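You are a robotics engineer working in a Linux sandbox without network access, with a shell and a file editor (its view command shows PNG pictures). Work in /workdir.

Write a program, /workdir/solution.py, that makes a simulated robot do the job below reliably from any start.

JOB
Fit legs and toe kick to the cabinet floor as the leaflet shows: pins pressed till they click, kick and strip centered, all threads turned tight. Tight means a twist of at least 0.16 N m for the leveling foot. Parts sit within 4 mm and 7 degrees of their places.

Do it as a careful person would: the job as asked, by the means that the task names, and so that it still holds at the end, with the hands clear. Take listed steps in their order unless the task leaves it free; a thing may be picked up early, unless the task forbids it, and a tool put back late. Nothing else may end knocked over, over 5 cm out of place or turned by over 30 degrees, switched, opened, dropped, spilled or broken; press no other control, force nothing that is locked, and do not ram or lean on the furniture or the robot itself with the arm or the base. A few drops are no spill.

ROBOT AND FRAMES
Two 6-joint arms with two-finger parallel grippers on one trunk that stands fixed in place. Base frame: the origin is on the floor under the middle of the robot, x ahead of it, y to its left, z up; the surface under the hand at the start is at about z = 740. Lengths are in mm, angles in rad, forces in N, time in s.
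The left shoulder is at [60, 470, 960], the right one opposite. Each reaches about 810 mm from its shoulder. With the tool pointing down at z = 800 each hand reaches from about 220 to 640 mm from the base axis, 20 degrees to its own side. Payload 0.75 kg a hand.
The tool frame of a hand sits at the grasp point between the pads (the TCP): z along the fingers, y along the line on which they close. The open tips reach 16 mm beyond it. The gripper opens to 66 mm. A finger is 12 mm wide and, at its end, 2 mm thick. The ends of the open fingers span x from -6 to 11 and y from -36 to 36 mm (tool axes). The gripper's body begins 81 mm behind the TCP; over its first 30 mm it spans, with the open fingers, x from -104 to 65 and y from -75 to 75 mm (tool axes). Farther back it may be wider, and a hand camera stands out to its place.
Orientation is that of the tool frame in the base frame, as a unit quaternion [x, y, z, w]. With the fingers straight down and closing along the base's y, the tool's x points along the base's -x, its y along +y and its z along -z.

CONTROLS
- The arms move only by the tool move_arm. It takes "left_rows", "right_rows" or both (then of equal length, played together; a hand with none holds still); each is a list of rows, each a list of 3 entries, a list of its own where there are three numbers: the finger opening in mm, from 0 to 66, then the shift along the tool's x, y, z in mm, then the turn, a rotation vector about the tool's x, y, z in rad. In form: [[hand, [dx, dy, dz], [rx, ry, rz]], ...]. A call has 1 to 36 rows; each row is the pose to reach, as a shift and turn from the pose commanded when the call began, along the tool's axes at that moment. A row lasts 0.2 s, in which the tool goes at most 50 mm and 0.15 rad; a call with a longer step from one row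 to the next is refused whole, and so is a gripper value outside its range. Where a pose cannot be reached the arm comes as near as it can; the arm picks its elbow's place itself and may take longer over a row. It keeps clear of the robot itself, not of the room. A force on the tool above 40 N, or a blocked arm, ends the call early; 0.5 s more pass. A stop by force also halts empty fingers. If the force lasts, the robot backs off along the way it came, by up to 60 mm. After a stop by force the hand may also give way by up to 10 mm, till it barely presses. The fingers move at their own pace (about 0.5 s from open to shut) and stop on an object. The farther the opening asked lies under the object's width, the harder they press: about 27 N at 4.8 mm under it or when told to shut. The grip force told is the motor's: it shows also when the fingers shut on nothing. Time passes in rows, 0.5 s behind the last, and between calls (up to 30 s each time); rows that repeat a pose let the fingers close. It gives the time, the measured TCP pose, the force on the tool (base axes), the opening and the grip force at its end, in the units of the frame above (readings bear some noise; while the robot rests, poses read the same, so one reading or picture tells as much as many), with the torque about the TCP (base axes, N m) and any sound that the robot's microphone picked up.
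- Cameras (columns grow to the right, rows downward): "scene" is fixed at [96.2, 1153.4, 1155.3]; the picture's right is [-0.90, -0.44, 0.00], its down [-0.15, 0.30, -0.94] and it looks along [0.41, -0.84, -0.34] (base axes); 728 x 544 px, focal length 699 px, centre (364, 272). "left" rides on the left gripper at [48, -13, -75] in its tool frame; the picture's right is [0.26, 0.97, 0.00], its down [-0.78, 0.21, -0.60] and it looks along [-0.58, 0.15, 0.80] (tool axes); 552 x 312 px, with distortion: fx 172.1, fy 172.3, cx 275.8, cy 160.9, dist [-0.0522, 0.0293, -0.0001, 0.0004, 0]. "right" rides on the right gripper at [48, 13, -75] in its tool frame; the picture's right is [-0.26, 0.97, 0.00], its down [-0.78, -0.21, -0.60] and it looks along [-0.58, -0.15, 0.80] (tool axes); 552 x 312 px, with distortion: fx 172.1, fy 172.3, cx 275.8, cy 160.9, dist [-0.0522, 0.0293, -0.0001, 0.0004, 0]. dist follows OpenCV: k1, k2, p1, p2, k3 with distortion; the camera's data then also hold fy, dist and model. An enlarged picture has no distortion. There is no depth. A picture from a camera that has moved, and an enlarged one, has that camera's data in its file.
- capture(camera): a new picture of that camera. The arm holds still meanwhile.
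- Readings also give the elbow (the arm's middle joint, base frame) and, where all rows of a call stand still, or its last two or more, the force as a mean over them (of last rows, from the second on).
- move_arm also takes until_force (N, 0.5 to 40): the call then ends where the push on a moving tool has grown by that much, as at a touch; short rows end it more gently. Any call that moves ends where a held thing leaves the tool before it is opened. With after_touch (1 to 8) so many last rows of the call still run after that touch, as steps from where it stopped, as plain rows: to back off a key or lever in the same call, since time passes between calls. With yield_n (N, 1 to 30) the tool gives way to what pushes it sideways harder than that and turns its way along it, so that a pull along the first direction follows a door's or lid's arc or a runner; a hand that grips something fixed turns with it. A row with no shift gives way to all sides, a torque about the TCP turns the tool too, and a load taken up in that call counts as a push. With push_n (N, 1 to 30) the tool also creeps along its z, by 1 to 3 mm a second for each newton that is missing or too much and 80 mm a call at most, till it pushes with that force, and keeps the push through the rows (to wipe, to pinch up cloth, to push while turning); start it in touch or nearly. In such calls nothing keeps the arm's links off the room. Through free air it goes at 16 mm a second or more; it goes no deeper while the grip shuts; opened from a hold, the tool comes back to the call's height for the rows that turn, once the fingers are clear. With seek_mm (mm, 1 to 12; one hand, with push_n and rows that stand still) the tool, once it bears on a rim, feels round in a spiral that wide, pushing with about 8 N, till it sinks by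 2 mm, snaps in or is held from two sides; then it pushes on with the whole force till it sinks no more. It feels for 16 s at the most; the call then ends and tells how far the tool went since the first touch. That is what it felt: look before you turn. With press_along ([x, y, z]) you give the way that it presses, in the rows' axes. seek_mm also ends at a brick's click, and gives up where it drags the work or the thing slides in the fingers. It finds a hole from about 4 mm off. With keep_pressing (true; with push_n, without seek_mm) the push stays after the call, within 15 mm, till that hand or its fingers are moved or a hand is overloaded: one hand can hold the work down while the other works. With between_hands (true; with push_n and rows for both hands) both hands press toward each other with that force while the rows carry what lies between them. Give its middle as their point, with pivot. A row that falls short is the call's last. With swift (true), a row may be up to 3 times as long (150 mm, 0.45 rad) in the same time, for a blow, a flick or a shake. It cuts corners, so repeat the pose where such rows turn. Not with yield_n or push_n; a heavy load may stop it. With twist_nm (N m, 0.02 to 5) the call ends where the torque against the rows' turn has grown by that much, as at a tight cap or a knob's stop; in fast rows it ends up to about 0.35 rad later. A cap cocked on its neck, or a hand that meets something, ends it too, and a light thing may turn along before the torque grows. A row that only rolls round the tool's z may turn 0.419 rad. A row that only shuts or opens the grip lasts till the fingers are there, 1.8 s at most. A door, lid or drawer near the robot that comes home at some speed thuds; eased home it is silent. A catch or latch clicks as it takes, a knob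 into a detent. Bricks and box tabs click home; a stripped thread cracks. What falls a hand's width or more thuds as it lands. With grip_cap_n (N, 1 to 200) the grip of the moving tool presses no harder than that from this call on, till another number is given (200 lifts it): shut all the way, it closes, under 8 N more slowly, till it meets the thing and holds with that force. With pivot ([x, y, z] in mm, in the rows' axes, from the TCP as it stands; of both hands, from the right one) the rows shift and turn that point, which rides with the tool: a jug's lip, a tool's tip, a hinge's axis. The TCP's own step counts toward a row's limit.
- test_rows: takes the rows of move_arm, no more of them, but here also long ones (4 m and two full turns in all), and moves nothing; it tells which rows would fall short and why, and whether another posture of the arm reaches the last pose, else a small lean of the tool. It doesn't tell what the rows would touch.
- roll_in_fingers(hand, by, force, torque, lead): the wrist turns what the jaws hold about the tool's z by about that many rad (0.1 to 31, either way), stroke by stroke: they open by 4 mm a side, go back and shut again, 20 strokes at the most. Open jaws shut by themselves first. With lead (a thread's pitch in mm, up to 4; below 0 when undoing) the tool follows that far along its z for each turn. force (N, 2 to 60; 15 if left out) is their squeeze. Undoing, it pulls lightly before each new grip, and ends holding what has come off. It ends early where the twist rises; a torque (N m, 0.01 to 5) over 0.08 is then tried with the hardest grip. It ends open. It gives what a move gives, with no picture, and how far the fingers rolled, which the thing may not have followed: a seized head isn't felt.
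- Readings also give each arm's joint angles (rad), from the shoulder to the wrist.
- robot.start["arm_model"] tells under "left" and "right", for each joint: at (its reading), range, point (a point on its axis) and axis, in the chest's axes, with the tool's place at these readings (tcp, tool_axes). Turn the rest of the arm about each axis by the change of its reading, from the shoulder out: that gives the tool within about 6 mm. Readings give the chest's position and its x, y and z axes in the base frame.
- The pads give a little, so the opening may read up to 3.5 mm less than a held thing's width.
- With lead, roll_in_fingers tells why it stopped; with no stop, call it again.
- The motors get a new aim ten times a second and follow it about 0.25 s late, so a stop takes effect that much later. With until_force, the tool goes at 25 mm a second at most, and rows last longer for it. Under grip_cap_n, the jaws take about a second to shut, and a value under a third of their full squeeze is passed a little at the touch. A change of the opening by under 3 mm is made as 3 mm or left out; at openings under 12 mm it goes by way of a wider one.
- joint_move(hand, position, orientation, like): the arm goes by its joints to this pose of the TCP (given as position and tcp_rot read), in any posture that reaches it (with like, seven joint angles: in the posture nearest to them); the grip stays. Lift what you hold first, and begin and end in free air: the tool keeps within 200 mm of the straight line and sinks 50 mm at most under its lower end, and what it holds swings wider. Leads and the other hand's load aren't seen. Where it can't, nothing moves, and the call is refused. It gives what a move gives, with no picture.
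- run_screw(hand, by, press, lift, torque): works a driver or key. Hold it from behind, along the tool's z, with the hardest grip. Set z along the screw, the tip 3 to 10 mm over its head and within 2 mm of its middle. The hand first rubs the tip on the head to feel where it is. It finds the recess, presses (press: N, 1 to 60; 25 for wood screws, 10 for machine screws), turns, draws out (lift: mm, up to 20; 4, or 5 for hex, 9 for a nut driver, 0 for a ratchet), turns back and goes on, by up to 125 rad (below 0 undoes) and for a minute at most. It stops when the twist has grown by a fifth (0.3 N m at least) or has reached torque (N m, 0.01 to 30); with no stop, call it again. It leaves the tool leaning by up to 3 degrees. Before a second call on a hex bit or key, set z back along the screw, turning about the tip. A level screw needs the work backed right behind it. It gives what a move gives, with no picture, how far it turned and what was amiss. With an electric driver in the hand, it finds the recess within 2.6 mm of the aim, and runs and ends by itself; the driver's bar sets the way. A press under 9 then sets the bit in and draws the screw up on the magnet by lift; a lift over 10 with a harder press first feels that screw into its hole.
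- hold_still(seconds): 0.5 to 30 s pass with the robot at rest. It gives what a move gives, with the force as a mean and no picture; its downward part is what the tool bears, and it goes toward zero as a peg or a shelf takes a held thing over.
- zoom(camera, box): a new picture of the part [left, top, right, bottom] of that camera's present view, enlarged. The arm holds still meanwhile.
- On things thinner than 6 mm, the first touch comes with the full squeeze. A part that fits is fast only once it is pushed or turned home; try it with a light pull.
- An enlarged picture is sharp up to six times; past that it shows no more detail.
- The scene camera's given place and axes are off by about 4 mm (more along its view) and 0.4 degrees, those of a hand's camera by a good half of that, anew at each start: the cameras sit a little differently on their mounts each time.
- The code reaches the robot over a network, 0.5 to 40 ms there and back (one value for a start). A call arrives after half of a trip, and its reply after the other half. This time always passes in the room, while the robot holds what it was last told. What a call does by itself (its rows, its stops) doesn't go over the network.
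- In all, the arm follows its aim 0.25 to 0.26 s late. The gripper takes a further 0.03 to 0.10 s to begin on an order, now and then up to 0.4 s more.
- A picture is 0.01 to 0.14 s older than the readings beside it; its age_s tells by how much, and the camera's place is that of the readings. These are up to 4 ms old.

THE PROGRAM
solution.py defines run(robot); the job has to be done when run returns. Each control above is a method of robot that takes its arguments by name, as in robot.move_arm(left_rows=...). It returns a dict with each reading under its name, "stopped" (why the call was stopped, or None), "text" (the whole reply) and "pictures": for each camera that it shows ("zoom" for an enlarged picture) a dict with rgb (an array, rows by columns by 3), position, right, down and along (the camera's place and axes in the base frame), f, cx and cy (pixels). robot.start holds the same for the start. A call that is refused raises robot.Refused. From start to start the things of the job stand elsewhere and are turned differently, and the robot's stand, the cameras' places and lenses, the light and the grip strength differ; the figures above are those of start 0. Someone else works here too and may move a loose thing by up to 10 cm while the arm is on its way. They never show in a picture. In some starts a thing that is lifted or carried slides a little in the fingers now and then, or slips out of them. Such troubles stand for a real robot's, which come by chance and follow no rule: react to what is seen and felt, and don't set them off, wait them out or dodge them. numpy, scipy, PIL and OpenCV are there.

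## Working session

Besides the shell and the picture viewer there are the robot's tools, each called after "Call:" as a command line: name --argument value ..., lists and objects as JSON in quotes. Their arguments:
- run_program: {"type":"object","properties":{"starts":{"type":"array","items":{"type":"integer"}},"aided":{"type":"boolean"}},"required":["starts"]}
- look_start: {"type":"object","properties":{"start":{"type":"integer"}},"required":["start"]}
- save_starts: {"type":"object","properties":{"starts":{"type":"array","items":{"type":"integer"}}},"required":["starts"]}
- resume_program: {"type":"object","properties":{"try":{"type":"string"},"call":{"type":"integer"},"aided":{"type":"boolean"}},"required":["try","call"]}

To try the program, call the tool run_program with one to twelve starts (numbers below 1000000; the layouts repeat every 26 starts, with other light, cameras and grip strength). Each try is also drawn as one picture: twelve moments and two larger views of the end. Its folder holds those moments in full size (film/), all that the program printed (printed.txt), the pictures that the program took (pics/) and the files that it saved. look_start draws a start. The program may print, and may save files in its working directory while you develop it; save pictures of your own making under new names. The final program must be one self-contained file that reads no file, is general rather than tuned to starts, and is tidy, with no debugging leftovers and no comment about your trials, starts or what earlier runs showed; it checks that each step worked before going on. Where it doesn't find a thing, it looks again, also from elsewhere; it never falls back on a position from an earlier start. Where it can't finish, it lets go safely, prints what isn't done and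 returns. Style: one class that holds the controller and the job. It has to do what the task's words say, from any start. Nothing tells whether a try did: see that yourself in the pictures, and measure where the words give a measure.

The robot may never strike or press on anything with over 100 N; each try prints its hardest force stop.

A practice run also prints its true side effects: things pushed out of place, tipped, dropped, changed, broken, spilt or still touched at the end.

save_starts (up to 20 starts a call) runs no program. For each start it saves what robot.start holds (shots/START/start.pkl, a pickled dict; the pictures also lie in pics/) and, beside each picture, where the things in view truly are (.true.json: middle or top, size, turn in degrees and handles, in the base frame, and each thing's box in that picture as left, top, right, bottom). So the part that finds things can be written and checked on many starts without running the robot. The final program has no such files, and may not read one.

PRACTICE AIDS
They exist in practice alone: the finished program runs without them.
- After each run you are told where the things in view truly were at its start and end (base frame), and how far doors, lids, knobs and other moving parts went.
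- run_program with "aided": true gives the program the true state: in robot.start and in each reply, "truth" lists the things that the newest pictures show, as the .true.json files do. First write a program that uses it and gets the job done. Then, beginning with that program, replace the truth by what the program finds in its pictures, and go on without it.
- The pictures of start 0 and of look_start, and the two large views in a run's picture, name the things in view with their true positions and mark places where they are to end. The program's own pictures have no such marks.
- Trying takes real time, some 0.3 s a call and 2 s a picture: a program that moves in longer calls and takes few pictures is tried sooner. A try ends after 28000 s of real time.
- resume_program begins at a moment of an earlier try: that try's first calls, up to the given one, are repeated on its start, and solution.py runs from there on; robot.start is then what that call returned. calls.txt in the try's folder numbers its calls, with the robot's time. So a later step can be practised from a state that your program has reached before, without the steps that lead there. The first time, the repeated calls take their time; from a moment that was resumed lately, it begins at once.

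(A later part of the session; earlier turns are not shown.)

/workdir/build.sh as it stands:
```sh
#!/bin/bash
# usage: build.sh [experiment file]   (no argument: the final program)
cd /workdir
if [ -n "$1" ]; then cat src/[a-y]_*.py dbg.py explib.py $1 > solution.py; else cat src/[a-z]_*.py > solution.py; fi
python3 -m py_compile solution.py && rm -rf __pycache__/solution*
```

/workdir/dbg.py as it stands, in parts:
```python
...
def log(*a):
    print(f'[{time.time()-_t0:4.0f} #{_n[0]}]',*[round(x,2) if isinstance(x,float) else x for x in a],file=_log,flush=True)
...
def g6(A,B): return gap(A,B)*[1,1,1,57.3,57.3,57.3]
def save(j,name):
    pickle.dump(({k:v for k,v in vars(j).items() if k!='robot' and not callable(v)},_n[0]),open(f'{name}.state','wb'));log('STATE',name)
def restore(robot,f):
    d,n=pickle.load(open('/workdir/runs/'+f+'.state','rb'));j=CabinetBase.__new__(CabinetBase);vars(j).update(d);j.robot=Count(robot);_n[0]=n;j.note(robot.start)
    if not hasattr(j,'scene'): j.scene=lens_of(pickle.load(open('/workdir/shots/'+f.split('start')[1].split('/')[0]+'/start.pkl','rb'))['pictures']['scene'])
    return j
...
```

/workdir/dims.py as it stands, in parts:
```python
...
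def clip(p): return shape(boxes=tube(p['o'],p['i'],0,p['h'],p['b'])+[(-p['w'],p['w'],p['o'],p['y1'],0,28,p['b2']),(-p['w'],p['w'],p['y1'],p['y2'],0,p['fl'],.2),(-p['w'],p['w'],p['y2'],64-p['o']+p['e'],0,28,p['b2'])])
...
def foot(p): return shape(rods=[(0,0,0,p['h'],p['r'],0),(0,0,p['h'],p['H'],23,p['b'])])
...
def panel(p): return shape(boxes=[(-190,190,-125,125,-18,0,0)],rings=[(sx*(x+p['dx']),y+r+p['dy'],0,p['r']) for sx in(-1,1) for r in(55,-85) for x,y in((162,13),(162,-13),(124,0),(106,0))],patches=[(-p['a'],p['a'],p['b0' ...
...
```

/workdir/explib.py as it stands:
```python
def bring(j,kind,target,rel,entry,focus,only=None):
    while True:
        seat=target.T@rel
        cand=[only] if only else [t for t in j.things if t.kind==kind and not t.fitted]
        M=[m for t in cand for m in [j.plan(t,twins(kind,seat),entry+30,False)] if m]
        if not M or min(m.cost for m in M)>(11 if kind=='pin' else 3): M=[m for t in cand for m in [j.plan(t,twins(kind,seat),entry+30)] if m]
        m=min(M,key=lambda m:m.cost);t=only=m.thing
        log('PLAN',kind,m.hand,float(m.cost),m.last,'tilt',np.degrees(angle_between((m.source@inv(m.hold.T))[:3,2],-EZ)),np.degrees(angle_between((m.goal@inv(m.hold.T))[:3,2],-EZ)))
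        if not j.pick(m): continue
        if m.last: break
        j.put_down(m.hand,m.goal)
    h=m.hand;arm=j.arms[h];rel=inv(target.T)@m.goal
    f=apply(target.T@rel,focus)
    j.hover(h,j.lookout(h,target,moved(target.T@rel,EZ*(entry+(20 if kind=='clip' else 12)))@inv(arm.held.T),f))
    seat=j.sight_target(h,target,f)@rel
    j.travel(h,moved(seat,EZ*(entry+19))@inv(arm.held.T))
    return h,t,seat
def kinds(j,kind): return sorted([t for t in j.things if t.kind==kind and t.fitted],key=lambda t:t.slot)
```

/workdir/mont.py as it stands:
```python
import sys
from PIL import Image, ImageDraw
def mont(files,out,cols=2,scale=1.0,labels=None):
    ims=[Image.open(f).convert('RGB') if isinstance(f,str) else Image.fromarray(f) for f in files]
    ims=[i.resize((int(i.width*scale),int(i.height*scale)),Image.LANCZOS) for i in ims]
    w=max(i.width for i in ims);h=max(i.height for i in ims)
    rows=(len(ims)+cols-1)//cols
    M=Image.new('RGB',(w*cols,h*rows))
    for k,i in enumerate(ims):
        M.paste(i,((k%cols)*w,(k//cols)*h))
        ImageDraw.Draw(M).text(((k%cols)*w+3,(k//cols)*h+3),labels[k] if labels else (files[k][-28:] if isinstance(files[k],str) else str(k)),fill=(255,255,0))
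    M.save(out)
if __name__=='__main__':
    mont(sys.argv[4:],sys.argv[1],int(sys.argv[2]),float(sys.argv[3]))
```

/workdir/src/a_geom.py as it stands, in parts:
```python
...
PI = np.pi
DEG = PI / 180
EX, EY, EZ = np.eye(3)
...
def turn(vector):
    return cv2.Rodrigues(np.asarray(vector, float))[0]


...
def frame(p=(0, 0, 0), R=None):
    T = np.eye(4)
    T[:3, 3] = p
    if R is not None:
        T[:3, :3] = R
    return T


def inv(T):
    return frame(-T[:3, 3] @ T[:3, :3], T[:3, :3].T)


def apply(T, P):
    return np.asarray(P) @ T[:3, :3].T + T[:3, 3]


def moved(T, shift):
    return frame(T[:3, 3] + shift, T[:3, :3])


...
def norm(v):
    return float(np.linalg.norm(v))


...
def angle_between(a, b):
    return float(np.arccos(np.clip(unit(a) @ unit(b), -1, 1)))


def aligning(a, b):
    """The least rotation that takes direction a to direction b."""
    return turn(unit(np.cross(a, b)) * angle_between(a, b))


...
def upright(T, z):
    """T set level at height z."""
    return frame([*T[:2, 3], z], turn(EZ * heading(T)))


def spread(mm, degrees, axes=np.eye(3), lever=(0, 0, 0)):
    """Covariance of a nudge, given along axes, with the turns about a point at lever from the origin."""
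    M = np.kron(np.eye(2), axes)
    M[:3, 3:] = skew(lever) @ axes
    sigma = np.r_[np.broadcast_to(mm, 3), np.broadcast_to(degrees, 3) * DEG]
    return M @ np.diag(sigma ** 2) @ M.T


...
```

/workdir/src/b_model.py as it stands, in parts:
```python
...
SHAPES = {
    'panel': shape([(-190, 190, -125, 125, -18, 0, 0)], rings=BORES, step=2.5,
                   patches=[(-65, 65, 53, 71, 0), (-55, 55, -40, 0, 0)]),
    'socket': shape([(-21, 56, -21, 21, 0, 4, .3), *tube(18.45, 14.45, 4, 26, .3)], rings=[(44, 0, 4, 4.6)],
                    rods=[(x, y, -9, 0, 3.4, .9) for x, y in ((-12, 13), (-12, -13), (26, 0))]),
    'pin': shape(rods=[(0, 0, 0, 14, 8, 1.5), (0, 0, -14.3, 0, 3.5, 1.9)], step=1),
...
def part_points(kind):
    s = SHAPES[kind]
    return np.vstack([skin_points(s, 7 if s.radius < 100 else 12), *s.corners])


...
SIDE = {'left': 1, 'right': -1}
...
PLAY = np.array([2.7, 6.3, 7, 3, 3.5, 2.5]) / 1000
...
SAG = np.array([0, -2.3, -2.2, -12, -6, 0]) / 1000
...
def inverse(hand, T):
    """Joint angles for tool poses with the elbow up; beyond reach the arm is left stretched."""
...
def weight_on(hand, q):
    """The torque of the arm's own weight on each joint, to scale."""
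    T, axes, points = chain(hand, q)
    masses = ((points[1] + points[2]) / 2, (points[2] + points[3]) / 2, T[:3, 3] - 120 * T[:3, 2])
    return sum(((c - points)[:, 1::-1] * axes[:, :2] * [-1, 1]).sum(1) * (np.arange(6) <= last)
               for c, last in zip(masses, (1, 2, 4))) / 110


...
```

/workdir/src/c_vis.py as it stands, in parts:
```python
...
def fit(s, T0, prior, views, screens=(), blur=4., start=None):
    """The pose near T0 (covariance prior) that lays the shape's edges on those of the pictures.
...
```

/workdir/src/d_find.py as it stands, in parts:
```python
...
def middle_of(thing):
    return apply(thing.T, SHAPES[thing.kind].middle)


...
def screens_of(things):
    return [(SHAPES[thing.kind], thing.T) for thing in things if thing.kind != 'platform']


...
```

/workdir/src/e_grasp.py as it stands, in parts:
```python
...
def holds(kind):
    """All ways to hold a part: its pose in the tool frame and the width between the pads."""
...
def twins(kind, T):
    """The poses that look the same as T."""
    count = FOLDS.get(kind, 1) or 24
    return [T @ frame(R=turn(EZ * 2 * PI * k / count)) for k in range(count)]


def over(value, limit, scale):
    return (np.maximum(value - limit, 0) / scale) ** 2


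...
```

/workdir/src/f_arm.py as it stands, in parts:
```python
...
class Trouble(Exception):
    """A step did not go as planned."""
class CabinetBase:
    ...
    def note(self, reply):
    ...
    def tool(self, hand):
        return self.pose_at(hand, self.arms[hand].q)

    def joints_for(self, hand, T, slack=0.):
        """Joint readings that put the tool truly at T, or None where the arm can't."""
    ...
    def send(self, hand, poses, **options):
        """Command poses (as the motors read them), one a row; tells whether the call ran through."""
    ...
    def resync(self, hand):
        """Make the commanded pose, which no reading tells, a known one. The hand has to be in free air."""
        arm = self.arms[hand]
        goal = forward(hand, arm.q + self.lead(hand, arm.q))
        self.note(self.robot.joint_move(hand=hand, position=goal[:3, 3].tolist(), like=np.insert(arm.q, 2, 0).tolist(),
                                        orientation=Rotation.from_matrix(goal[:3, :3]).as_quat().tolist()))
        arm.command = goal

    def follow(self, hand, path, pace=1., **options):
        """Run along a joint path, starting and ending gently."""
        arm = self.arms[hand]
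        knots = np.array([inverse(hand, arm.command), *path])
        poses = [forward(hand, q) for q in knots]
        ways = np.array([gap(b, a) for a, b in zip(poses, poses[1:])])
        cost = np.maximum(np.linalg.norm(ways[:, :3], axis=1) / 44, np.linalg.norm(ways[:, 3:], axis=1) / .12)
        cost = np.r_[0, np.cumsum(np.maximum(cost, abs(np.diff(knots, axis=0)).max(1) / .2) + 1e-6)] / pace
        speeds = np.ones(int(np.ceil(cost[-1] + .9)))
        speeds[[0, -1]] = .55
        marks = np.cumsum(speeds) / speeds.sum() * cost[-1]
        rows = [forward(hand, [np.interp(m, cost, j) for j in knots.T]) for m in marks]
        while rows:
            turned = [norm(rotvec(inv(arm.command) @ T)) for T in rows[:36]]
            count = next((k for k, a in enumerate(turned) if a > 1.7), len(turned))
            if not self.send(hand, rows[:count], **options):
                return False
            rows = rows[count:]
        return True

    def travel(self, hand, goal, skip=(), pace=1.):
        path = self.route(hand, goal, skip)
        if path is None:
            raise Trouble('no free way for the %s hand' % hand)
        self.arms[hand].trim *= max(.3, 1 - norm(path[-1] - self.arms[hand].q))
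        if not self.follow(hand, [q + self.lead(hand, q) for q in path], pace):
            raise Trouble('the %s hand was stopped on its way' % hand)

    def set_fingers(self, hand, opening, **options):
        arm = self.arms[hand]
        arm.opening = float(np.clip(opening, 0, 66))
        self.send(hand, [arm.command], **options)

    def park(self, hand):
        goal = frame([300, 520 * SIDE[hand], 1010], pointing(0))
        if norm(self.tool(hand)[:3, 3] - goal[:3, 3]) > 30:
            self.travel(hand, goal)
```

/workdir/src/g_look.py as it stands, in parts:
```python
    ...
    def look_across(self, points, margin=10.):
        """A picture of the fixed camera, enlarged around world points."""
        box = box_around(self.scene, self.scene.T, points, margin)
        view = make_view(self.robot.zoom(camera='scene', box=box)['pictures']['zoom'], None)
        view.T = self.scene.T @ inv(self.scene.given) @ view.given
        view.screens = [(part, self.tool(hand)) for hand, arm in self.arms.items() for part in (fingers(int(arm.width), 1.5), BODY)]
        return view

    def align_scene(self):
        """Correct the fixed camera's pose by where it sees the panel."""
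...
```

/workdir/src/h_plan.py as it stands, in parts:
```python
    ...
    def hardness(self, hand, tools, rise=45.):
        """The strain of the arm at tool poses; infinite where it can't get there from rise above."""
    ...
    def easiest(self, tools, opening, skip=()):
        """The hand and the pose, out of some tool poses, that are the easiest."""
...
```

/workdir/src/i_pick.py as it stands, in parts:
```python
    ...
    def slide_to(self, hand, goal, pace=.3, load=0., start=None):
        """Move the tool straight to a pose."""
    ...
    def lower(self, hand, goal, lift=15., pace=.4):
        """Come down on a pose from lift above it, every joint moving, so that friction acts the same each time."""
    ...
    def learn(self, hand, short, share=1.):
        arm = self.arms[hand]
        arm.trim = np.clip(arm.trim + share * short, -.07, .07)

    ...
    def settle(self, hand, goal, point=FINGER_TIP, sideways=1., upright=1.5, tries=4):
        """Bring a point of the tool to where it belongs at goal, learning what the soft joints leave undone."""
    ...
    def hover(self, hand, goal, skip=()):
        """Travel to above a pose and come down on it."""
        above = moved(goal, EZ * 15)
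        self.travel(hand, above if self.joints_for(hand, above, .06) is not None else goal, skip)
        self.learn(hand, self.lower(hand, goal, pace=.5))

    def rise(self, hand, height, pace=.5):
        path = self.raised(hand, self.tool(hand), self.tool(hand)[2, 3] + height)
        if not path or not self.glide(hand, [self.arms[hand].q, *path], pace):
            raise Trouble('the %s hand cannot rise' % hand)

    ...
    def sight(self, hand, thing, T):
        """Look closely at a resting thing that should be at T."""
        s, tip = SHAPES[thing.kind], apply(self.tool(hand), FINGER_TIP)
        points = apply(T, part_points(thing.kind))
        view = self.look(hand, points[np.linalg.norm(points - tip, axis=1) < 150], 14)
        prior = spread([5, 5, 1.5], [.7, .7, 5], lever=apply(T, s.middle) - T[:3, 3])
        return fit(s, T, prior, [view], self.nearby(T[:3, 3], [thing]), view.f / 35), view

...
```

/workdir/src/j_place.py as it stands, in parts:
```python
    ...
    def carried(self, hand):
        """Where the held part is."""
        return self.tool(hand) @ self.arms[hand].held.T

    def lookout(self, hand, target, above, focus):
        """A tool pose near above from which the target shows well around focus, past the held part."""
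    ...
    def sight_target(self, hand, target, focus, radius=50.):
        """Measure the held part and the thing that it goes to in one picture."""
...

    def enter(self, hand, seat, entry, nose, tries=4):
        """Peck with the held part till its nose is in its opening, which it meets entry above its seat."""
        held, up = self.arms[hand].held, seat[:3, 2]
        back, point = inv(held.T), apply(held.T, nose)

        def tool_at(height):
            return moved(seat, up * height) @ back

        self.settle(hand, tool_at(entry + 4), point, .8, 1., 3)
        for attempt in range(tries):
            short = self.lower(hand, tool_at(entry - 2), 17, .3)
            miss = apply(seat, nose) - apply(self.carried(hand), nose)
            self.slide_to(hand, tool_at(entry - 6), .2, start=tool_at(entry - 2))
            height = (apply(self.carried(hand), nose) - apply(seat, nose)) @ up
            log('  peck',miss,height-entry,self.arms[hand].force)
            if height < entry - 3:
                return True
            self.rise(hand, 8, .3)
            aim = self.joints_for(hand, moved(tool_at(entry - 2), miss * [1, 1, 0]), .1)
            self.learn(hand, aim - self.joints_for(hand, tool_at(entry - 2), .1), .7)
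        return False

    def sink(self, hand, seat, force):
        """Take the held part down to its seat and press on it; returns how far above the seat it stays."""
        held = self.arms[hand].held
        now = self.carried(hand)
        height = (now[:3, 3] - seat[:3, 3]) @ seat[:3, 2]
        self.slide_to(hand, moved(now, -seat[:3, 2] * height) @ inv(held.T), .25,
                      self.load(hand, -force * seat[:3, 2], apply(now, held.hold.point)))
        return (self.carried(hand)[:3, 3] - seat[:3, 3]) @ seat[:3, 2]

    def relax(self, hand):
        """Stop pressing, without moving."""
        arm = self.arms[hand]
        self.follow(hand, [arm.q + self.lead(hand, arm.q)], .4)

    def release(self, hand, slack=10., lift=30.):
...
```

View /workdir/tmp/m.jpg

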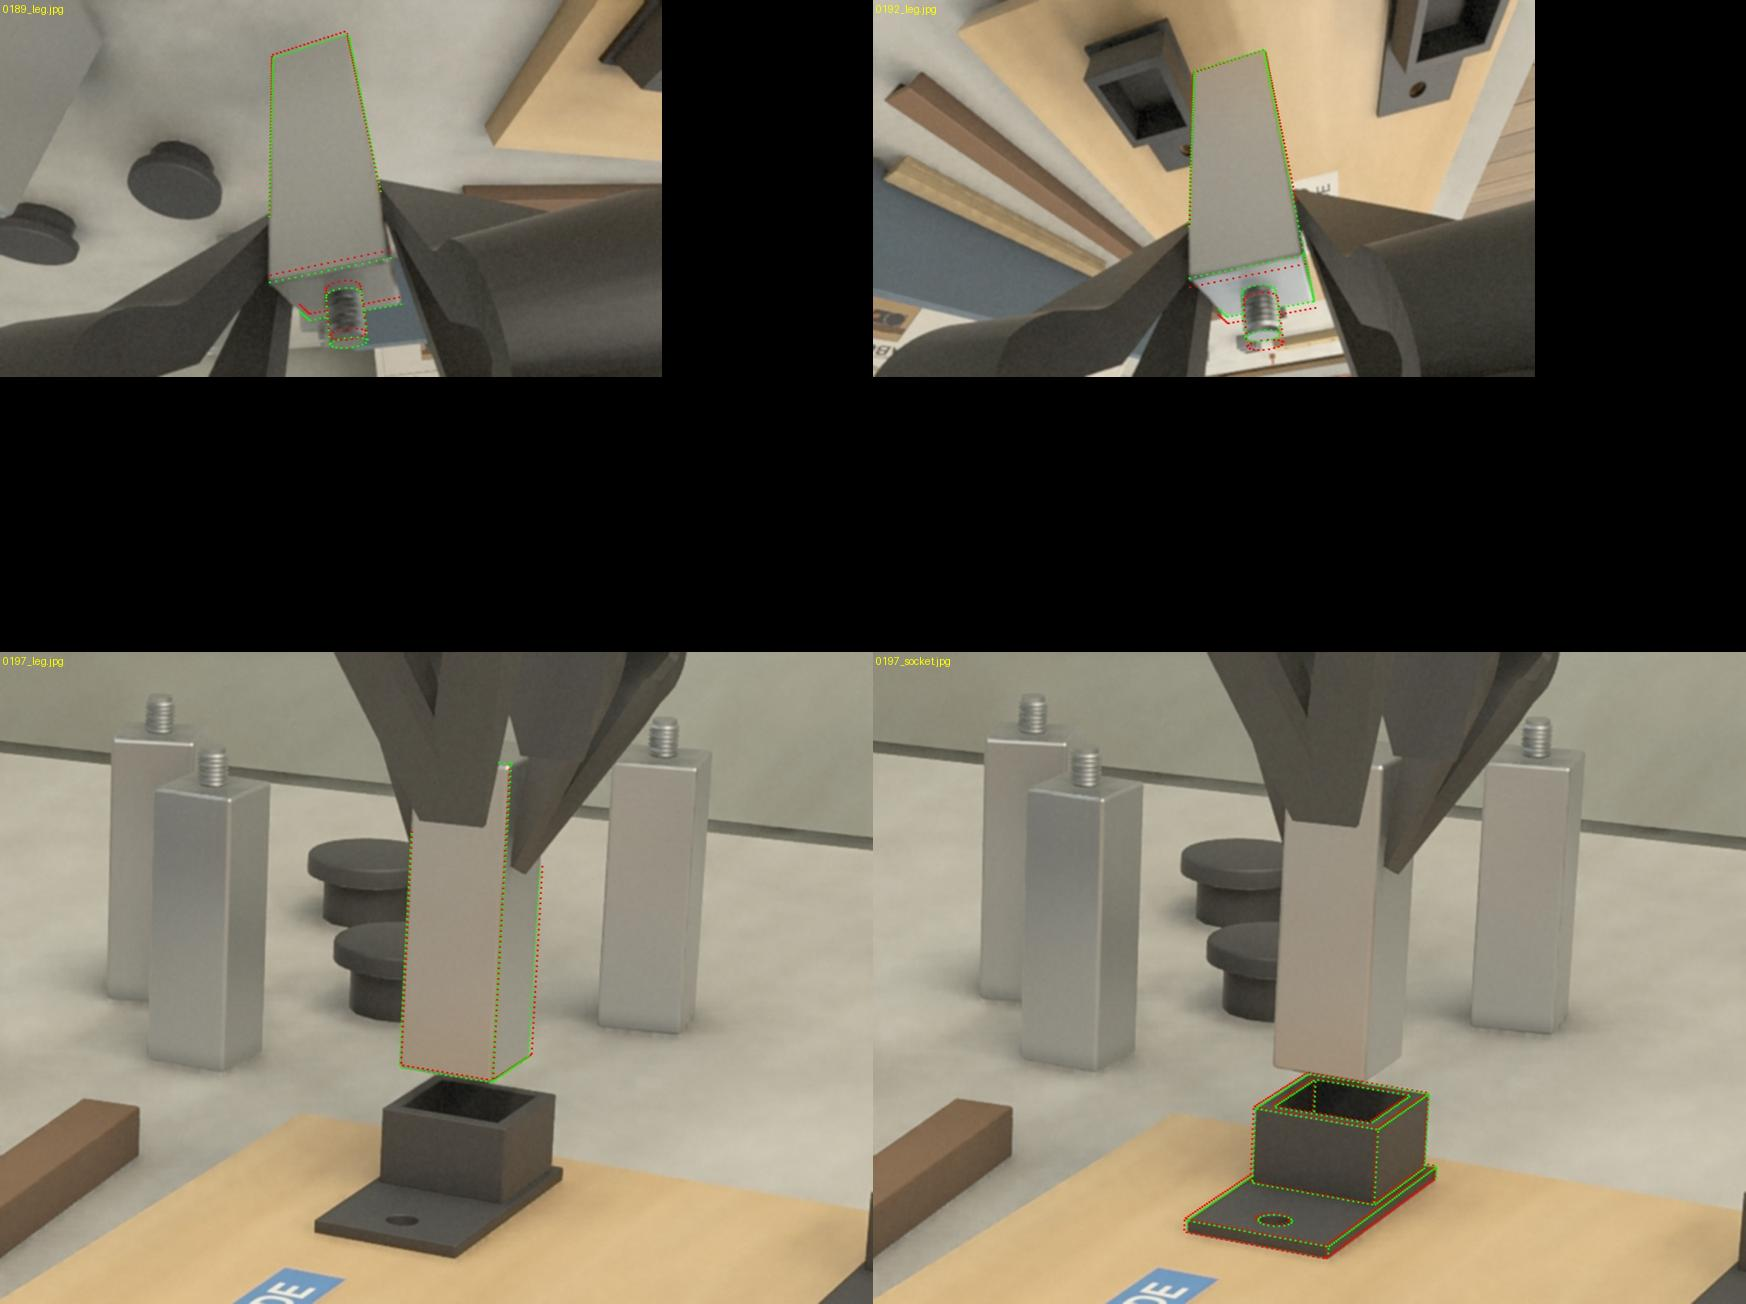

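```bash
cd /workdir; cat > fr3.py <<'E'
exec(open('dv.py').read())
def load(run):
    f=open(f'runs/{run}/moves.pkl','rb');L=[]
    while 1:
        try:L.append(pickle.load(f))
        except EOFError:return L
L=load(sys.argv[1]);prev={}
np.set_printoptions(precision=0,formatter={'float':lambda x:'%4.0f'%x})
for n,h,cmd,q,F,tq,ok,o in L:
    p=prev.get(h,q);prev[h]=q
    if int(sys.argv[2])<=n<=int(sys.argv[3]): print(n,h[0],len(cmd),'q',q*100,'moved',(q-p)*1e3,'last',(cmd[-1]-cmd[max(len(cmd)-3,0)])*1e3,'lag',(cmd[-1]-q-SAG*weight_on(h,q))*1e3)
E
python3 fr3.py 023_start0 190 200;python3 fr3.py 022_start0 192 206
```

```text
190 r 12 q [  91   81   91   24  108  -73] moved [ 122  156 -492  538  342 -1301] last [  16   27  -63   69   38 -168] lag [  -1   16  -14    6   10   -9]
191 r 3 q [  91   85   91   25  106  -75] moved [  -3   37    3    9  -19  -21] last [  12   17   40    8  -44  -12] lag [   4    8   16    6  -12   -2]
193 r 3 q [  85  101   59   25  122  -76] moved [ -63  154 -316   -3  155  -10] last [ -47  129 -261   -5  133   -8] lag [   1   18  -21   -1   13   -3]
194 r 3 q [  85  103   61   25  119  -78] moved [  -0   26   15    4  -21  -12] last [  -0   26    4    1  -15  -12] lag [   1   13   -4   -1   -1   -2]
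195 r 7 q [  85  103   59   24  120  -77] moved [   2    3  -21   -6    7    2] last [   7   19   42    8  -44  -13] lag [   2   11    9    4   -1   -4]
196 r 7 q [  84  103   58   25  121  -78] moved [  -5   -2   -3    2   10   -4] last [   7   18   41    8  -44  -13] lag [   5   11   18    3  -11   -3]
198 r 2 q [  82   95   75   26  116  -81] moved [ -20  -86  166   12  -51  -34] last [ -12  -61   81    6  -25  -19] lag [   0  -26   14    3  -10   -6]
199 r 4 q [  82   94   79   27  111  -83] moved [   1  -10   44    9  -48  -18] last [   9   31   27    7  -38  -12] lag [   2   12    5    2   -3   -3]
192 r 3 q [  84   98   64   26  118  -78] moved [ -65  134 -270    0  118  -31] last [ -48  105 -216   -2   95  -18] lag [   2   13  -11    2    2    2]
193 r 3 q [  84  101   67   27  114  -79] moved [   3   22   27    7  -43  -12] last [   2   26   18    4  -33   -8] lag [   2   17    1    3    2   -0]
194 r 7 q [  84  102   65   27  115  -79] moved [  -2   10  -18   -1   13    5] last [   7   20   34    8  -41  -13] lag [   3   11   12    3   -4   -2]
195 r 8 q [  84  101   67   27  114  -79] moved [  -3   -6   20    2  -15   -5] last [   6   15   32    7  -41  -13] lag [   7   18   11    3   -8   -2]
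196 r 2 q [  84  101   67   28  113  -80] moved [  -0    4   -4    6   -8   -5] last [  -0    2    5    1   -7   -2] lag [   4   18   22   -3   -9   -1]
197 r 5 q [  84  102   63   27  117  -79] moved [   0    2  -36   -7   42    9] last [  -1  -14  -21   -3   23    8] lag [  -0  -28   17    1  -18    1]
198 r 6 q [  84  100   68   26  113  -79] moved [   3  -11   49   -4  -41   -4] last [   6   14   30    7  -38  -12] lag [   5   22    2    6   -2   -1]
199 r 2 q [  84  101   68   27  113  -79] moved [  -0    4   -5    2   -2    2] last [  -0    2    5    1   -7   -2] lag [   3   22   14    6   -9   -6]
200 r 5 q [  84  100   67   26  115  -78] moved [   1   -7   -8   -9   19    9] last [  -0  -16  -19   -5   23    9] lag [   1  -19  -10    2    3    3]
201 r 6 q [  84  102   65   26  114  -78] moved [   1   19  -15    7   -4    0] last [   6   14   31    7  -39  -13] lag [   5    8   28    6  -14  -10]
202 r 2 q [  84  102   66   27  113  -79] moved [   0    0    5    7  -12   -8] last [  -0    2    5    1   -7   -2] lag [   2   11   30    1  -11   -5]
203 r 4 q [  84  101   64   26  116  -78] moved [   1   -5  -21   -6   24   12] last [   1  -17  -29   -5   26   11] lag [   3  -20    2   -1   -1    1]
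204 r 6 q [  84  100   69   27  112  -79] moved [  -2  -11   51    6  -34  -16] last [   6   14   29    6  -38  -12] lag [   5   16    8    1    2   -1]
205 r 2 q [  84  100   69   28  111  -80] moved [  -0   -1    6    5  -10   -5] last [  -0    2    5    1   -7   -2] lag [   2   21    9   -3    2    0]
206 r 4 q [  84   99   69   27  112  -78] moved [   2  -16    2  -11   10   13] last [   0  -24  -14   -3   18    8] lag [   2  -17   -6    4    6   -2]
```

```bash
cd /workdir; python3 - <<'E'
p='/workdir/src/j_place.py';s=open(p).read()
a=s.index('    def enter(');b=s.index('    def sink(')
s=s[:a]+'''    def sight_across(self, hand, target, T, nose):
        """Correct how the held part lies to the target, which is at T, by the fixed camera's side view."""
        arm = self.arms[hand]
        held, now = arm.held, self.carried(hand)
        own, theirs, point = SHAPES[held.thing.kind], SHAPES[target.kind], apply(now, nose)
        points = np.vstack([apply(now, part_points(held.thing.kind)), apply(T, part_points(target.kind))])
        view = self.look_across(points[np.linalg.norm(points - point, axis=1) < 110], 12)
        others = screens_of(t for t in self.things if t is not target and t is not held.thing)
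        found = fit(theirs, T, spread(3, .2, lever=point - T[:3, 3]), [view], others + [(own, now)], 12)
        if found.score < .55 or found.seen < 40:
            return
        view.T = T @ inv(found.T) @ view.T
        ray = aligning(EZ, point - apply(self.tool(hand), arm.mount[:3, 3]))
        prior = spread([.6, .6, 1.6], .35, ray, point - now[:3, 3])
        found = fit(own, now, prior, [view], others + [(theirs, T)], 7)
        if found.score > .55:
            held.T = inv(self.tool(hand)) @ found.T

    def peck(self, hand, seat, entry, nose, aside):
        """Try once to dip the held part's nose into its opening, which it meets entry above its seat."""
        back = inv(self.arms[hand].held.T)
        touch, dip = (moved(seat, aside + seat[:3, 2] * (entry - depth)) @ back for depth in (2, 6))
        self.lower(hand, touch, 17, .3)
        miss = apply(touch @ inv(back), nose) - apply(self.carried(hand), nose)
        self.slide_to(hand, dip, .2, start=touch)
        height = (apply(self.carried(hand), nose) - apply(seat, nose)) @ seat[:3, 2]
        log('  peck',miss,height-entry,self.arms[hand].force)
        if height < entry - 3:
            return True
        self.rise(hand, 8, .3)
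        self.learn(hand, inverse(hand, moved(touch, miss * [1, 1, 0])) - inverse(hand, touch), .5)
        return False

    def enter(self, hand, target, rel, entry, nose):
        """Bring the held part's nose into its opening; returns the seat. rel is the seat in the target's frame."""
        held = self.arms[hand].held
        for attempt in range(4):
            focus = apply(target.T @ rel, nose + EZ * entry)
            above = moved(target.T @ rel, EZ * (entry + 20))
            self.hover(hand, self.lookout(hand, target, above @ inv(held.T), focus))
            T = self.sight_target(hand, target, focus)
            seat = T @ rel
            self.travel(hand, moved(seat, EZ * (entry + 20)) @ inv(held.T))
            self.settle(hand, moved(seat, EZ * (entry + 5)) @ inv(held.T), apply(held.T, nose), .9, 2.5, 2)
            if attempt != 2:
                self.sight_across(hand, target, T, nose)
            for k in range(4):
                aside = turn(EZ * (attempt + k * 2 * PI / 3)) @ EX * (.6 * attempt if k else 0)
                if self.peck(hand, seat, entry, nose, aside):
                    return seat
        raise Trouble('the %s did not go in' % held.thing.kind)

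'''+s[b:]
open(p,'w').write(s)
p='/workdir/explib.py';s=open(p).read()
a=s.index("    f=apply(target.T@rel,focus)");b=s.index("def kinds")
s=s[:a]+"    return h,t,rel\n"+s[b:]
s=s.replace("def bring(j,kind,target,rel,entry,focus,only=None)","def bring(j,kind,target,rel,entry,only=None)")
open(p,'w').write(s)
E
cat > exp.py <<'E'
def run(robot):
    j=restore(robot,'018_start0/sockets');SHOW[0]=1
    for h in SIDE: j.arms[h].trim=np.zeros(6);j.resync(h)
    j.park('left');j.align_scene()
    S=kinds(j,'socket');O=np.zeros(3)
    for k in (1,0):
        h,t,rel=bring(j,'leg',S[k],frame([0,0,4]),22);a=j.arms[h]
        seat=j.enter(h,S[k],rel,22,O)
        log('sink',j.sink(h,seat,5),a.force,g6(j.carried(h),seat))
        j.release(h);t.fitted=True;t.slot=k
        r,v=j.sight(h,t,seat);t.T=r.T;save(j,f'leg{k}')
    L=kinds(j,'leg')
    for k in (1,0):
        rel=min([frame([0,0,22],turn(EZ*n*PI/2)) for n in range(4)],key=lambda r:angle_between((L[k].T@r)[:3,1],j.panel.T[:3,1]))
        h,t,rel=bring(j,'clip',L[k],rel,68);a=j.arms[h]
        seat=j.enter(h,L[k],rel,68,O)
        log('sink',j.sink(h,seat,4),a.force,g6(j.carried(h),seat))
        j.release(h,lift=80);t.fitted=True;t.slot=k
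        r,v=j.sight(h,t,seat);t.T=r.T;save(j,f'clip{k}')
    h,t,rel=bring(j,'foot',L[0],frame([0,0,90]),12,[t for t in j.things if t.kind=='foot' and middle_of(t)[0]>500 and middle_of(t)[1]>-200][0]);a=j.arms[h]
    focus=apply(L[0].T,[0,0,102]);j.hover(h,j.lookout(h,L[0],moved(L[0].T@rel,EZ*32)@inv(a.held.T),focus))
    T=j.sight_target(h,L[0],focus);seat=T@rel;L[0].T=T
    j.travel(h,moved(seat,EZ*32)@inv(a.held.T));j.settle(h,moved(seat,EZ*17)@inv(a.held.T),apply(a.held.T,O),.9,2.5,2);j.sight_across(h,L[0],T,O)
    j.seat=seat;save(j,'foot');log(a.held.T)
E
./build.sh exp.py
```

```text
(no output)
```

Call:
resume_program --try "018_start0" --call 178

```text
start 0: the program ran to its end; ended at 398 s after 134 calls; force stops 0; side effects: leg foot0 is still touched; picture: runs/024_start0/film.png
truly, at the start (base frame, mm): cabinet floor panel middle [410.0, 203.0, 749.0], turned -94.0 degrees; leg socket middle [308.0, 474.0, 757.0], turned 5.0 degrees; square leg middle [484.0, -93.0, 791.0], turned -161.0 degrees; leg socket middle [422.0, 544.0, 757.0], turned 14.0 degrees; square leg middle [633.0, -152.0, 791.0], turned 103.0 degrees; leg socket middle [519.0, 468.0, 757.0], turned 13.0 degrees; square leg middle [473.0, -192.0, 791.0], turned -84.0 degrees; leg socket middle [630.0, 665.0, 757.0], turned 98.0 degrees; square leg middle [590.0, -90.0, 791.0], turned -6.0 degrees; toe kick clip middle [723.0, 585.0, 754.0], turned -84.0 degrees; toe kick clip middle [583.0, 562.0, 754.0], turned -179.0 degrees; toe kick middle [649.0, 125.0, 786.0], turned -84.0 degrees; sealing strip middle [577.0, 203.0, 748.0], turned -90.0 degrees; locking pin middle [521.0, 545.0, 748.0], turned -152.0 degrees; leveling foot middle [551.0,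 -169.0, 752.0], turned -69.0 degrees; locking pin middle [680.0, 464.0, 748.0], turned -171.0 degrees
truly, at the end (base frame, mm): cabinet floor panel middle [411.0, 203.0, 749.0], turned -94.0 degrees; leg socket middle [335.0, 341.0, 766.0], turned -94.0 degrees; square leg middle [455.0, 48.0, 813.0], turned -95.0 degrees; leg socket middle [475.0, 331.0, 766.0], turned -94.0 degrees; square leg middle [633.0, -152.0, 791.0], turned 103.0 degrees; leg socket middle [456.0, 66.0, 766.0], turned 85.0 degrees; square leg middle [476.0, 348.0, 813.0], turned 176.0 degrees; leg socket middle [316.0, 77.0, 766.0], turned 86.0 degrees; square leg middle [590.0, -90.0, 791.0], turned -6.0 degrees; toe kick clip middle [489.0, 348.0, 798.0], turned -94.0 degrees; toe kick clip middle [468.0, 47.0, 798.0], turned -95.0 degrees; toe kick middle [649.0, 125.0, 786.0], turned -84.0 degrees; sealing strip middle [577.0, 203.0, 748.0], turned -90.0 degrees; locking pin middle [521.0, 545.0, 748.0], turned -152.0 degrees; leveling foot middle [475.0, 348.0, 881.0], turned 64.0 degrees; locking pin middle [680.0, 464.0, 748.0], turned -171.0 degrees
```

```bash
cd /workdir; cut -c1-120 runs/024_start0/log.txt | sed 's/ sd .*//'
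```

```text
[  12 #182]   fit panel 0.88 875 [-4.   2.7  3.8  0.   0.  -0.5]
[  12 #182] PLAN leg right 2.64 True tilt 25.0 24.84
[  23 #185]   fit leg 0.65 164 [ 1.7 -0.8  0.6  0.2 -0.4  0. ]
[  26 #186] settle [0.2 1.1 0. ] trim [-2.  1. -0.  3. -3. -2.]
[  29 #187] set_fingers 0 -> 27.3
[  35 #189]   fit leg 0.65 136 [-0.7  0.9 -1.8 -0.5 -0.5  0.3]
[  50 #192]   fit leg 0.74 135 [ 0.1  0.2  0.1 -0.3  0.4  0. ]
[  50 #192]   fit socket 0.73 277 [-1.6 -0.6 -0.1  0.1  0.  -0.2]
[  57 #194] settle [0.5 0.7 1.6] trim [-0. -1. -4.  3.  2.  1.]
[  59 #195]   fit socket 0.77 231 [ 0.4 -2.1 -1.  -0.1  0.1  0.1]
[  59 #195]   fit leg 0.81 149 [ 0.4  0.3 -0.8  0.  -0.   0.4]
[  71 #197]   peck [ 0.1 -0.9 -2.5] -3.39 [1.4 1.9 2.4]
[  80 #198] sink 1.2 [-2.  -3.9 10.8] [-0.7  2.1  1.2  0.6  0.  -0.1]
[  95 #200] set_fingers 38.0 -> 38.4
[  99 #202]   fit leg 0.63 135 [-1.1  1.7  0.7 -0.1  0.2 -0.4]
[  99 #202] STATE leg1
[ 100 #202] PLAN leg right 3.0 False tilt 0.0 0.0
[ 110 #205]   fit leg 0.59 139 [ 1.1 -1.5 -0.2 -0.1 -0.6 -1.8]
[ 113 #206] settle [-0.9 -0.9  1.1] trim [-1. -4.  5.  1.  2.  5.]
[ 116 #207] set_fingers 0 -> 27.3
[ 121 #209]   fit leg 0.59 121 [-0.2  0.1 -1.7 -0.3  0.7 -0.5]
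[ 132 #212]   fit leg 0.56 119 [ 1.5  1.3 -0.4 -0.6  0.8 -0.2]
[ 140 #215] set_fingers 42.0 -> 42.3
[ 144 #216] PLAN leg left 0.0 True tilt 0.0 0.24
[ 162 #220]   fit leg 0.61 176 [ 3.2  2.5 -2.9  0.   0.1  0.9]
[ 169 #222] settle [ 0.9 -0.3 -0.1] trim [-1.  4. -4. -1.  3.  1.]
[ 172 #223] set_fingers 0 -> 27.3
[ 177 #225]   fit leg 0.61 132 [-0.3 -0.2 -2.  -0.1 -0.1 -0.2]
[ 190 #228]   fit leg 0.68 129 [-0.   0.1 -0.1 -0.1 -0.   0.2]
[ 190 #228]   fit socket 0.8 303 [ 0.2 -0.6 -0.  -0.  -0.1  0.7]
[ 196 #230] settle [ 0.4 -0.  -0. ] trim [-1. -3. -1. -1.  2.  1.]
[ 198 #231]   fit socket 0.7 207 [ 0.5  0.3 -1.   0.2 -0.  -0.1]
[ 198 #231]   fit leg 0.8 189 [-0.3 -1.  -0.1 -0.1  0.2  0.3]
[ 208 #233]   peck [ 0.1 -0.4 -1.4] -4.3 [ 0.7 -0.6  1.6]
[ 215 #234] sink 0.17 [-0.9 -0.2 10.7] [-1.1  0.9  0.2  0.2  0.3 -0.2]
[ 232 #236] set_fingers 38.0 -> 38.4
[ 235 #238]   fit leg 0.71 99 [-0.7  0.8 -0.7  0.1 -0.2 -0.5]
[ 235 #238] STATE leg0
[ 235 #238] PLAN clip left 1.03 True tilt 0.0 0.21
[ 244 #241]   fit clip 0.74 295 [ 1.1 -1.6  0.8 -0.2 -0.4  0.4]
[ 247 #242] settle [0.7 1.3 0.5] trim [ 1. -0. -1. -1.  1.  0.]
[ 250 #243] set_fingers 0 -> 35.8
[ 255 #245]   fit clip 0.83 266 [ 0.7  0.2 -0.6 -0.2  0.1 -0.1]
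[ 273 #248]   fit clip 0.77 265 [ 0.   0.  -0.  -0.  -0.2  0. ]
[ 273 #248]   fit leg 0.58 111 [ 0.7 -2.1 -0.7 -0.3 -0.1 -0.2]
[ 287 #251] settle [0.2 0.2 1. ] trim [ -1.   3. -10.  -2.   6.  -0.]
[ 288 #252]   fit leg 0.81 122 [ 0.8 -5.1 -1.9  0.  -0.1  0.2]
[ 288 #252]   fit clip 0.77 244 [-0.5 -0.4  1.6  0.1  0.2 -0. ]
[ 304 #254]   peck [-0.1 -0.3  0.9] -6.44 [ 6.4 -5.8  1.4]
[ 321 #255] sink 1.13 [-3.5  3.8  9.5] [ 1.   0.9  1.1 -0.1  0.1  0.1]
[ 335 #257] set_fingers 47.0 -> 46.9
[ 341 #259]   fit clip 0.74 153 [ 0.8 -0.3 -0.5 -0.   0.2  0. ]
[ 341 #259] STATE clip1
[ 341 #259] PLAN clip left 5.71 True tilt 25.0 25.13
[ 356 #262]   fit clip 0.79 325 [ 0.4  0.1  2.4 -0.4 -0.4  0. ]
[ 369 #265] settle [ 0.7 -1.5 -0.4] trim [-1.  1. -0.  1.  4. -0.]
[ 372 #266] set_fingers 0 -> 35.8
[ 378 #268]   fit clip 0.81 249 [-0.2  0.2 -0.8  0.2  0.2  0.8]
[ 391 #271]   fit clip 0.81 243 [-0.1  0.  -0.  -0.  -0.   0.1]
[ 391 #271]   fit leg 0.66 148 [ 1.1  1.   0.3 -0.   0.1  0. ]
[ 399 #273] settle [ 0.5 -0.7 -0.1] trim [ 2. -2.  2. -4. -1.  6.]
[ 400 #274]   fit leg 0.83 118 [ 0.7 -4.2 -1.5  0.  -0.   0.1]
[ 400 #274]   fit clip 0.85 233 [ 0.2 -0.1 -0.   0.1 -0.1 -0.1]
[ 413 #276]   peck [ 0.1  0.3 -1.3] -5.61 [ 1.  -1.   3.5]
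[ 428 #277] sink 0.11 [0.5 0.7 9.3] [-1.3  0.8  0.1  0.1 -0.3 -0. ]
[ 440 #279] set_fingers 47.0 -> 46.9
[ 445 #281]   fit clip 0.82 128 [-1.1  0.2  0.5 -0.   0.6  0.4]
[ 445 #281] STATE clip0
[ 445 #281] PLAN foot right 3.3 False tilt 0.0 0.0
[ 462 #285]   fit foot 0.94 56 [ 2.6 -0.6  1.8  0.1 -0.1  0. ]
[ 465 #286] settle [0.4 1.  1.4] trim [ 3. -1.  4. -1. -5. -2.]
[ 470 #287] set_fingers 0 -> 44.1
[ 475 #289]   fit foot 0.84 50 [-0.3 -0.3 -0.9  0.1 -0.2 -0. ]
[ 488 #292]   fit foot 0.81 53 [ 0.1 -0.  -0.   0.1  0.1  0. ]
[ 499 #295] set_fingers 60.0 -> 60.1
[ 501 #296] PLAN foot left 0.3 True tilt 10.0 10.0
[ 524 #300]   fit foot 0.93 58 [ 2.3  1.4 -1.8  0.1  0.  -0. ]
[ 532 #302] settle [0.7 0.3 1.1] trim [ 0.  2.  2. -2.  0.  3.]
[ 536 #303] set_fingers 0 -> 44.0
[ 542 #305]   fit foot 0.75 65 [ 0.4  0.2 -1.5  0.   0.1 -0. ]
[ 566 #309]   fit foot 0.76 65 [-0.   0.   0.  -0.1  0.1  0. ]
[ 566 #309]   fit leg 0.7 118 [ 0.5  1.2  0.2  0.3 -0.5  0.6]
[ 573 #311] settle [ 0.2 -0.7 -0.1] trim [-1. -0. -1.  2.  2. -4.]
[ 574 #312]   fit leg 0.73 126 [ 1.2 -3.9 -1.1 -0.   0.1  0.1]
[ 574 #312]   fit foot 0.7 64 [-0.2 -0.4  0.7  0.4 -0.2  0. ]
[ 574 #312] STATE foot
[ 574 #312] [[-1.   0.  -0.2  4.1]
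 [ 0.   1.  -0.   0.3]
 [ 0.2 -0.  -1.  23.3]
 [ 0.   0.   0.   1. ]]
```

```bash
cd /workdir
cat > exp.py <<'E'
def foot_h(j,t,L):
    v=j.look_across(np.vstack([apply(t.T,part_points('foot')),apply(L.T,part_points('leg'))]),12)
    others=screens_of(x for x in j.things if x is not t and x is not L)
    r=fit(SHAPES['leg'],L.T,spread(3,.2),[v],others+[(SHAPES['foot'],t.T)],12);v.T=L.T@inv(r.T)@v.T
    r=max((fit(SHAPES['foot'],L.T@frame([0,0,z]),spread([.5,.5,3],1),[v],others,8) for z in (90,94,98,102)),key=lambda r:r.score);t.T=r.T
    log('FOOT',(inv(L.T)@r.T)[:3,3],float(r.score))
def run(robot):
    j=restore(robot,'024_start0/foot');SHOW[0]=1;h='left';a=j.arms[h];seat=j.seat;O=np.zeros(3);t=a.held.thing;L=kinds(j,'leg')[0]
    j.peck(h,seat,12,O,O) or j.lower(h,moved(seat,EZ*10)@inv(a.held.T),17,.3)
    log('sink',j.sink(h,moved(seat,EZ*7),3)+7,a.force,g6(j.carried(h),seat))
    j.release(h,14,20);t.fitted=True;t.slot=0;foot_h(j,t,L)
    hold=[x for x in holds('foot') if x.T[2,2]<-.999][0]
    h,T=j.easiest([x@inv(hold.T) for x in twins('foot',upright(t.T,t.T[2,3]))],60,[t]);a=j.arms[h];a.opening=62
    j.hover(h,moved(T,EZ*30));r,v=j.sight(h,t,t.T);T=moved(T,(r.T-t.T)[:3,3]*[1,1,0]);j.settle(h,T);j.T=T;save(j,'ready')
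    for k in range(3):
        j.note(j.robot.roll_in_fingers(hand=h,by=6.28,force=15,torque=.2,lead=1.5));log(g6(j.tool(h),T),a.q,a.width);foot_h(j,t,L);save(j,f'roll{k}')
E
./build.sh exp.py
```

```text
(no output)
```

Call:
resume_program --try "024_start0" --call 312

```text
start 0: the program ran to its end; ended at 561 s after 20 calls; force stops 0; side effects: none; picture: runs/025_start0/film.png
truly, at the start (base frame, mm): cabinet floor panel middle [410.0, 203.0, 749.0], turned -94.0 degrees; leg socket middle [308.0, 474.0, 757.0], turned 5.0 degrees; square leg middle [484.0, -93.0, 791.0], turned -161.0 degrees; leg socket middle [422.0, 544.0, 757.0], turned 14.0 degrees; square leg middle [633.0, -152.0, 791.0], turned 103.0 degrees; leg socket middle [519.0, 468.0, 757.0], turned 13.0 degrees; square leg middle [473.0, -192.0, 791.0], turned -84.0 degrees; leg socket middle [630.0, 665.0, 757.0], turned 98.0 degrees; square leg middle [590.0, -90.0, 791.0], turned -6.0 degrees; toe kick clip middle [723.0, 585.0, 754.0], turned -84.0 degrees; toe kick clip middle [583.0, 562.0, 754.0], turned -179.0 degrees; toe kick middle [649.0, 125.0, 786.0], turned -84.0 degrees; sealing strip middle [577.0, 203.0, 748.0], turned -90.0 degrees; locking pin middle [521.0, 545.0, 748.0], turned -152.0 degrees; leveling foot middle [551.0, -169.0, 752.0], turned -69.0 degrees; locking pin middle [680.0, 464.0, 748.0], turned -171.0 degrees
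truly, at the end (base frame, mm): cabinet floor panel middle [411.0, 203.0, 749.0], turned -94.0 degrees; leg socket middle [335.0, 341.0, 766.0], turned -94.0 degrees; square leg middle [455.0, 48.0, 813.0], turned -95.0 degrees; leg socket middle [475.0, 331.0, 766.0], turned -96.0 degrees; square leg middle [633.0, -152.0, 791.0], turned 103.0 degrees; leg socket middle [456.0, 66.0, 766.0], turned 85.0 degrees; square leg middle [477.0, 348.0, 813.0], turned 173.0 degrees; leg socket middle [316.0, 77.0, 766.0], turned 86.0 degrees; square leg middle [590.0, -90.0, 791.0], turned -6.0 degrees; toe kick clip middle [490.0, 346.0, 798.0], turned -97.0 degrees; toe kick clip middle [468.0, 47.0, 798.0], turned -95.0 degrees; toe kick middle [649.0, 125.0, 786.0], turned -84.0 degrees; sealing strip middle [577.0, 203.0, 748.0], turned -90.0 degrees; locking pin middle [521.0, 545.0, 748.0], turned -152.0 degrees; leveling foot middle [477.0, 348.0, 864.0], turned 76.0 degrees; locking pin middle [680.0, 464.0, 748.0], turned -171.0 degrees
```

```bash
cd /workdir; cut -c1-420 runs/025_start0/log.txt | sed 's/ sd .*//' | grep -v "fit foot"; tail -12 runs/025_start0/calls.txt
```

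```text
[ 470 #314]   peck [-1.5 -0.9 -2.8] 0.67 [ 1.4 -0.7 12. ]
[ 487 #317] sink 5.72 [ 4.4 -1.1  5.2] [-0.7  0.5  5.7  0.   0.3 -0. ]
[ 495 #319] set_fingers 60.0 -> 60.1
[ 499 #321]   fit leg 0.74 88 [ 1.  -3.  -1.  -0.1  0.2  0.1]
[ 499 #321] FOOT [-0.2  0.2 95. ] 0.77
[ 514 #326] settle [-0.3 -0.3  1. ] trim [-2.  1. -4.  2.  6. -3.]
[ 514 #326] STATE ready
[ 703 #327] TEXT roll_in_fingers fingers rolled: 6.283 | strokes: 3
[ 703 #327] [ 2.  -2.7 -2.3  0.3  0.6  1.8] [ 0.3  0.4  1.6 -0.   1.1 -1.3] 65.5
[ 705 #328]   fit leg 0.68 89 [ 0.3 -0.1  0.5 -0.1  0.1 -0. ]
[ 705 #328] FOOT [-0.1  0.4 93.2] 0.8
[ 705 #328] STATE roll0
[ 895 #329] TEXT roll_in_fingers fingers rolled: 6.283 | strokes: 3
[ 895 #329] [ 0.6 -2.9  1.5  0.5  0.6  3.4] [ 0.3  0.4  1.6 -0.   1.1 -1.2] 65.7
[ 896 #330]   fit leg 0.66 85 [-0.   1.   1.8 -0.1  0.2 -0. ]
[ 897 #330] FOOT [-0.   0.3 90.8] 0.79
[ 897 #330] STATE roll1
[1156 #331] TEXT roll_in_fingers fingers rolled: 6.283 | strokes: 4
[1156 #331] [ 5.2 -2.3  6.7  0.4  0.4 65.3] [ 0.3  0.4  1.6 -0.   1.1 -0.2] 65.9
[1157 #332]   fit leg 0.69 80 [-0.6  1.6  1.  -0.1  0.2 -0. ]
[1158 #332] FOOT [ 0.   0.2 90.3] 0.78
[1158 #332] STATE roll2
321 407.7 s zoom
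322 411.5 s move_arm
323 413.8 s move_arm
324 414.9 s move_arm
325 415.0 s zoom
326 416.2 s move_arm
327 468.0 s roll_in_fingers
328 468.1 s zoom
329 506.2 s roll_in_fingers
330 506.2 s zoom
331 561.0 s roll_in_fingers
332 561.1 s zoom
```

```bash
cd /workdir
sed -i 's/if a > 1.7)/if a > 2.7)/' src/f_arm.py
cat > src/k_screw.py <<'E'
    # ------------------------------------------------------------ screwing

    def stroke_for(self, foot):
        """The hand and the tool poses, in the foot's frame, of the best clockwise stroke around a foot."""
        best = -np.inf, None, None
        for hold in holds('foot'):
            lean = angle_between(hold.T[2, :3], -EZ)
            if lean < .65:
                tools = np.array([frame(R=turn(-EZ * a * DEG)) @ inv(hold.T) for a in range(0, 720, 10)])
                for hand in SIDE:
                    world = frame(foot.T[:3, 3]) @ tools
                    extra = self.hardness(hand, world, 25) - over(lean, 0, .5)
                    smooth = abs(np.diff(inverse(hand, world), axis=0)).max(1) < .5
                    runs = ''.join('x' if ok else ' ' for ok in (extra[1:] < 4) & (extra[:-1] < 4) & smooth)
                    run = max(runs.split() or [''], key=len)
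                    worth = min(len(run), 16) - 8 * lean
                    if len(run) > 3 and worth > best[0]:
                        best = worth, hand, tools[runs.index(run):][:len(run) + 1]
        if best[1] is None:
            raise Trouble('no hand can turn the foot')
        return best[1:]

    def sweep_round(self, hand, poses, pace, load=0., **options):
        path = [self.joints_for(hand, T, .1) for T in poses]
        lead = [self.lead(hand, q, np.clip((q - p) / PLAY, -1, 1)) for p, q in zip(path, path[1:])]
        return self.follow(hand, [q + ahead + load for q, ahead in zip(path, lead[:1] + lead)], pace, swift=True, **options)
E
cat >> explib.py <<'E'
def foot_h(j,t,L):
    v=j.look_across(np.vstack([apply(t.T,part_points('foot')),apply(L.T,part_points('leg'))]),12)
    others=screens_of(x for x in j.things if x is not t and x is not L)
    r=fit(SHAPES['leg'],L.T,spread(3,.2),[v],others+[(SHAPES['foot'],t.T)],12);v.T=L.T@inv(r.T)@v.T
    r=max((fit(SHAPES['foot'],L.T@frame([0,0,z]),spread([.5,.5,3],1),[v],others,8) for z in (90,94,98,102)),key=lambda r:r.score);t.T=r.T
    log('FOOT',(inv(L.T)@r.T)[:3,3],float(r.score))
E
cat > exp.py <<'E'
def st(j,h,tag):
    a=j.arms[h];log(tag,'q5',float(a.q[5]),'lag',(inverse(h,a.command)-a.q)*1e3,'tq',a.torque*100,'F',a.force,'w',a.width,a.reply[h+'_grasp_force'],a.reply['stopped'],a.reply['clock'])
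def run(robot):
    j=restore(robot,'024_start0/foot');h='left';a=j.arms[h];seat=j.seat;O=np.zeros(3);t=a.held.thing;L=kinds(j,'leg')[0]
    for k in range(4):
        if j.peck(h,seat,12,O,O): break
    log('sink',j.sink(h,moved(seat,EZ*5),3)+5,a.force,g6(j.carried(h),seat))
    j.release(h,14,20);t.fitted=True;t.slot=0;foot_h(j,t,L)
    h,S=j.stroke_for(t);a=j.arms[h];a.opening=60;log(h,len(S))
    j.hover(h,moved(frame(t.T[:3,3])@S[0],EZ*30));r,v=j.sight(h,t,t.T);P=frame([*r.T[:2,3],t.T[2,3]-1])@S
    j.settle(h,P[0]);j.P=P;save(j,'ready')
    for k in range(5):
        j.set_fingers(h,0,grip_cap_n=6);st(j,h,'shut')
        whole=j.sweep_round(h,P,3,twist_nm=.12);st(j,h,'turned')
        if not whole: break
        j.set_fingers(h,58);foot_h(j,t,L);P=frame([0,0,-1.5])@P
        j.sweep_round(h,P[::-1],3.3);st(j,h,'back');log(g6(j.tool(h),P[0]))
    j.relax(h);st(j,h,'relaxed');j.set_fingers(h,58);foot_h(j,t,L)
    j.travel(h,P[5],[t,L]);j.settle(h,P[5]);j.set_fingers(h,0,grip_cap_n=200);st(j,h,'shut');save(j,'seated')
    for k in range(22):
        j.send(h,[a.command@frame(R=turn(EZ*(.015 if k<12 else .04)))]);st(j,h,k)
    j.relax(h);j.set_fingers(h,58);foot_h(j,t,L)
E
./build.sh exp.py
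```

```text
(no output)
```

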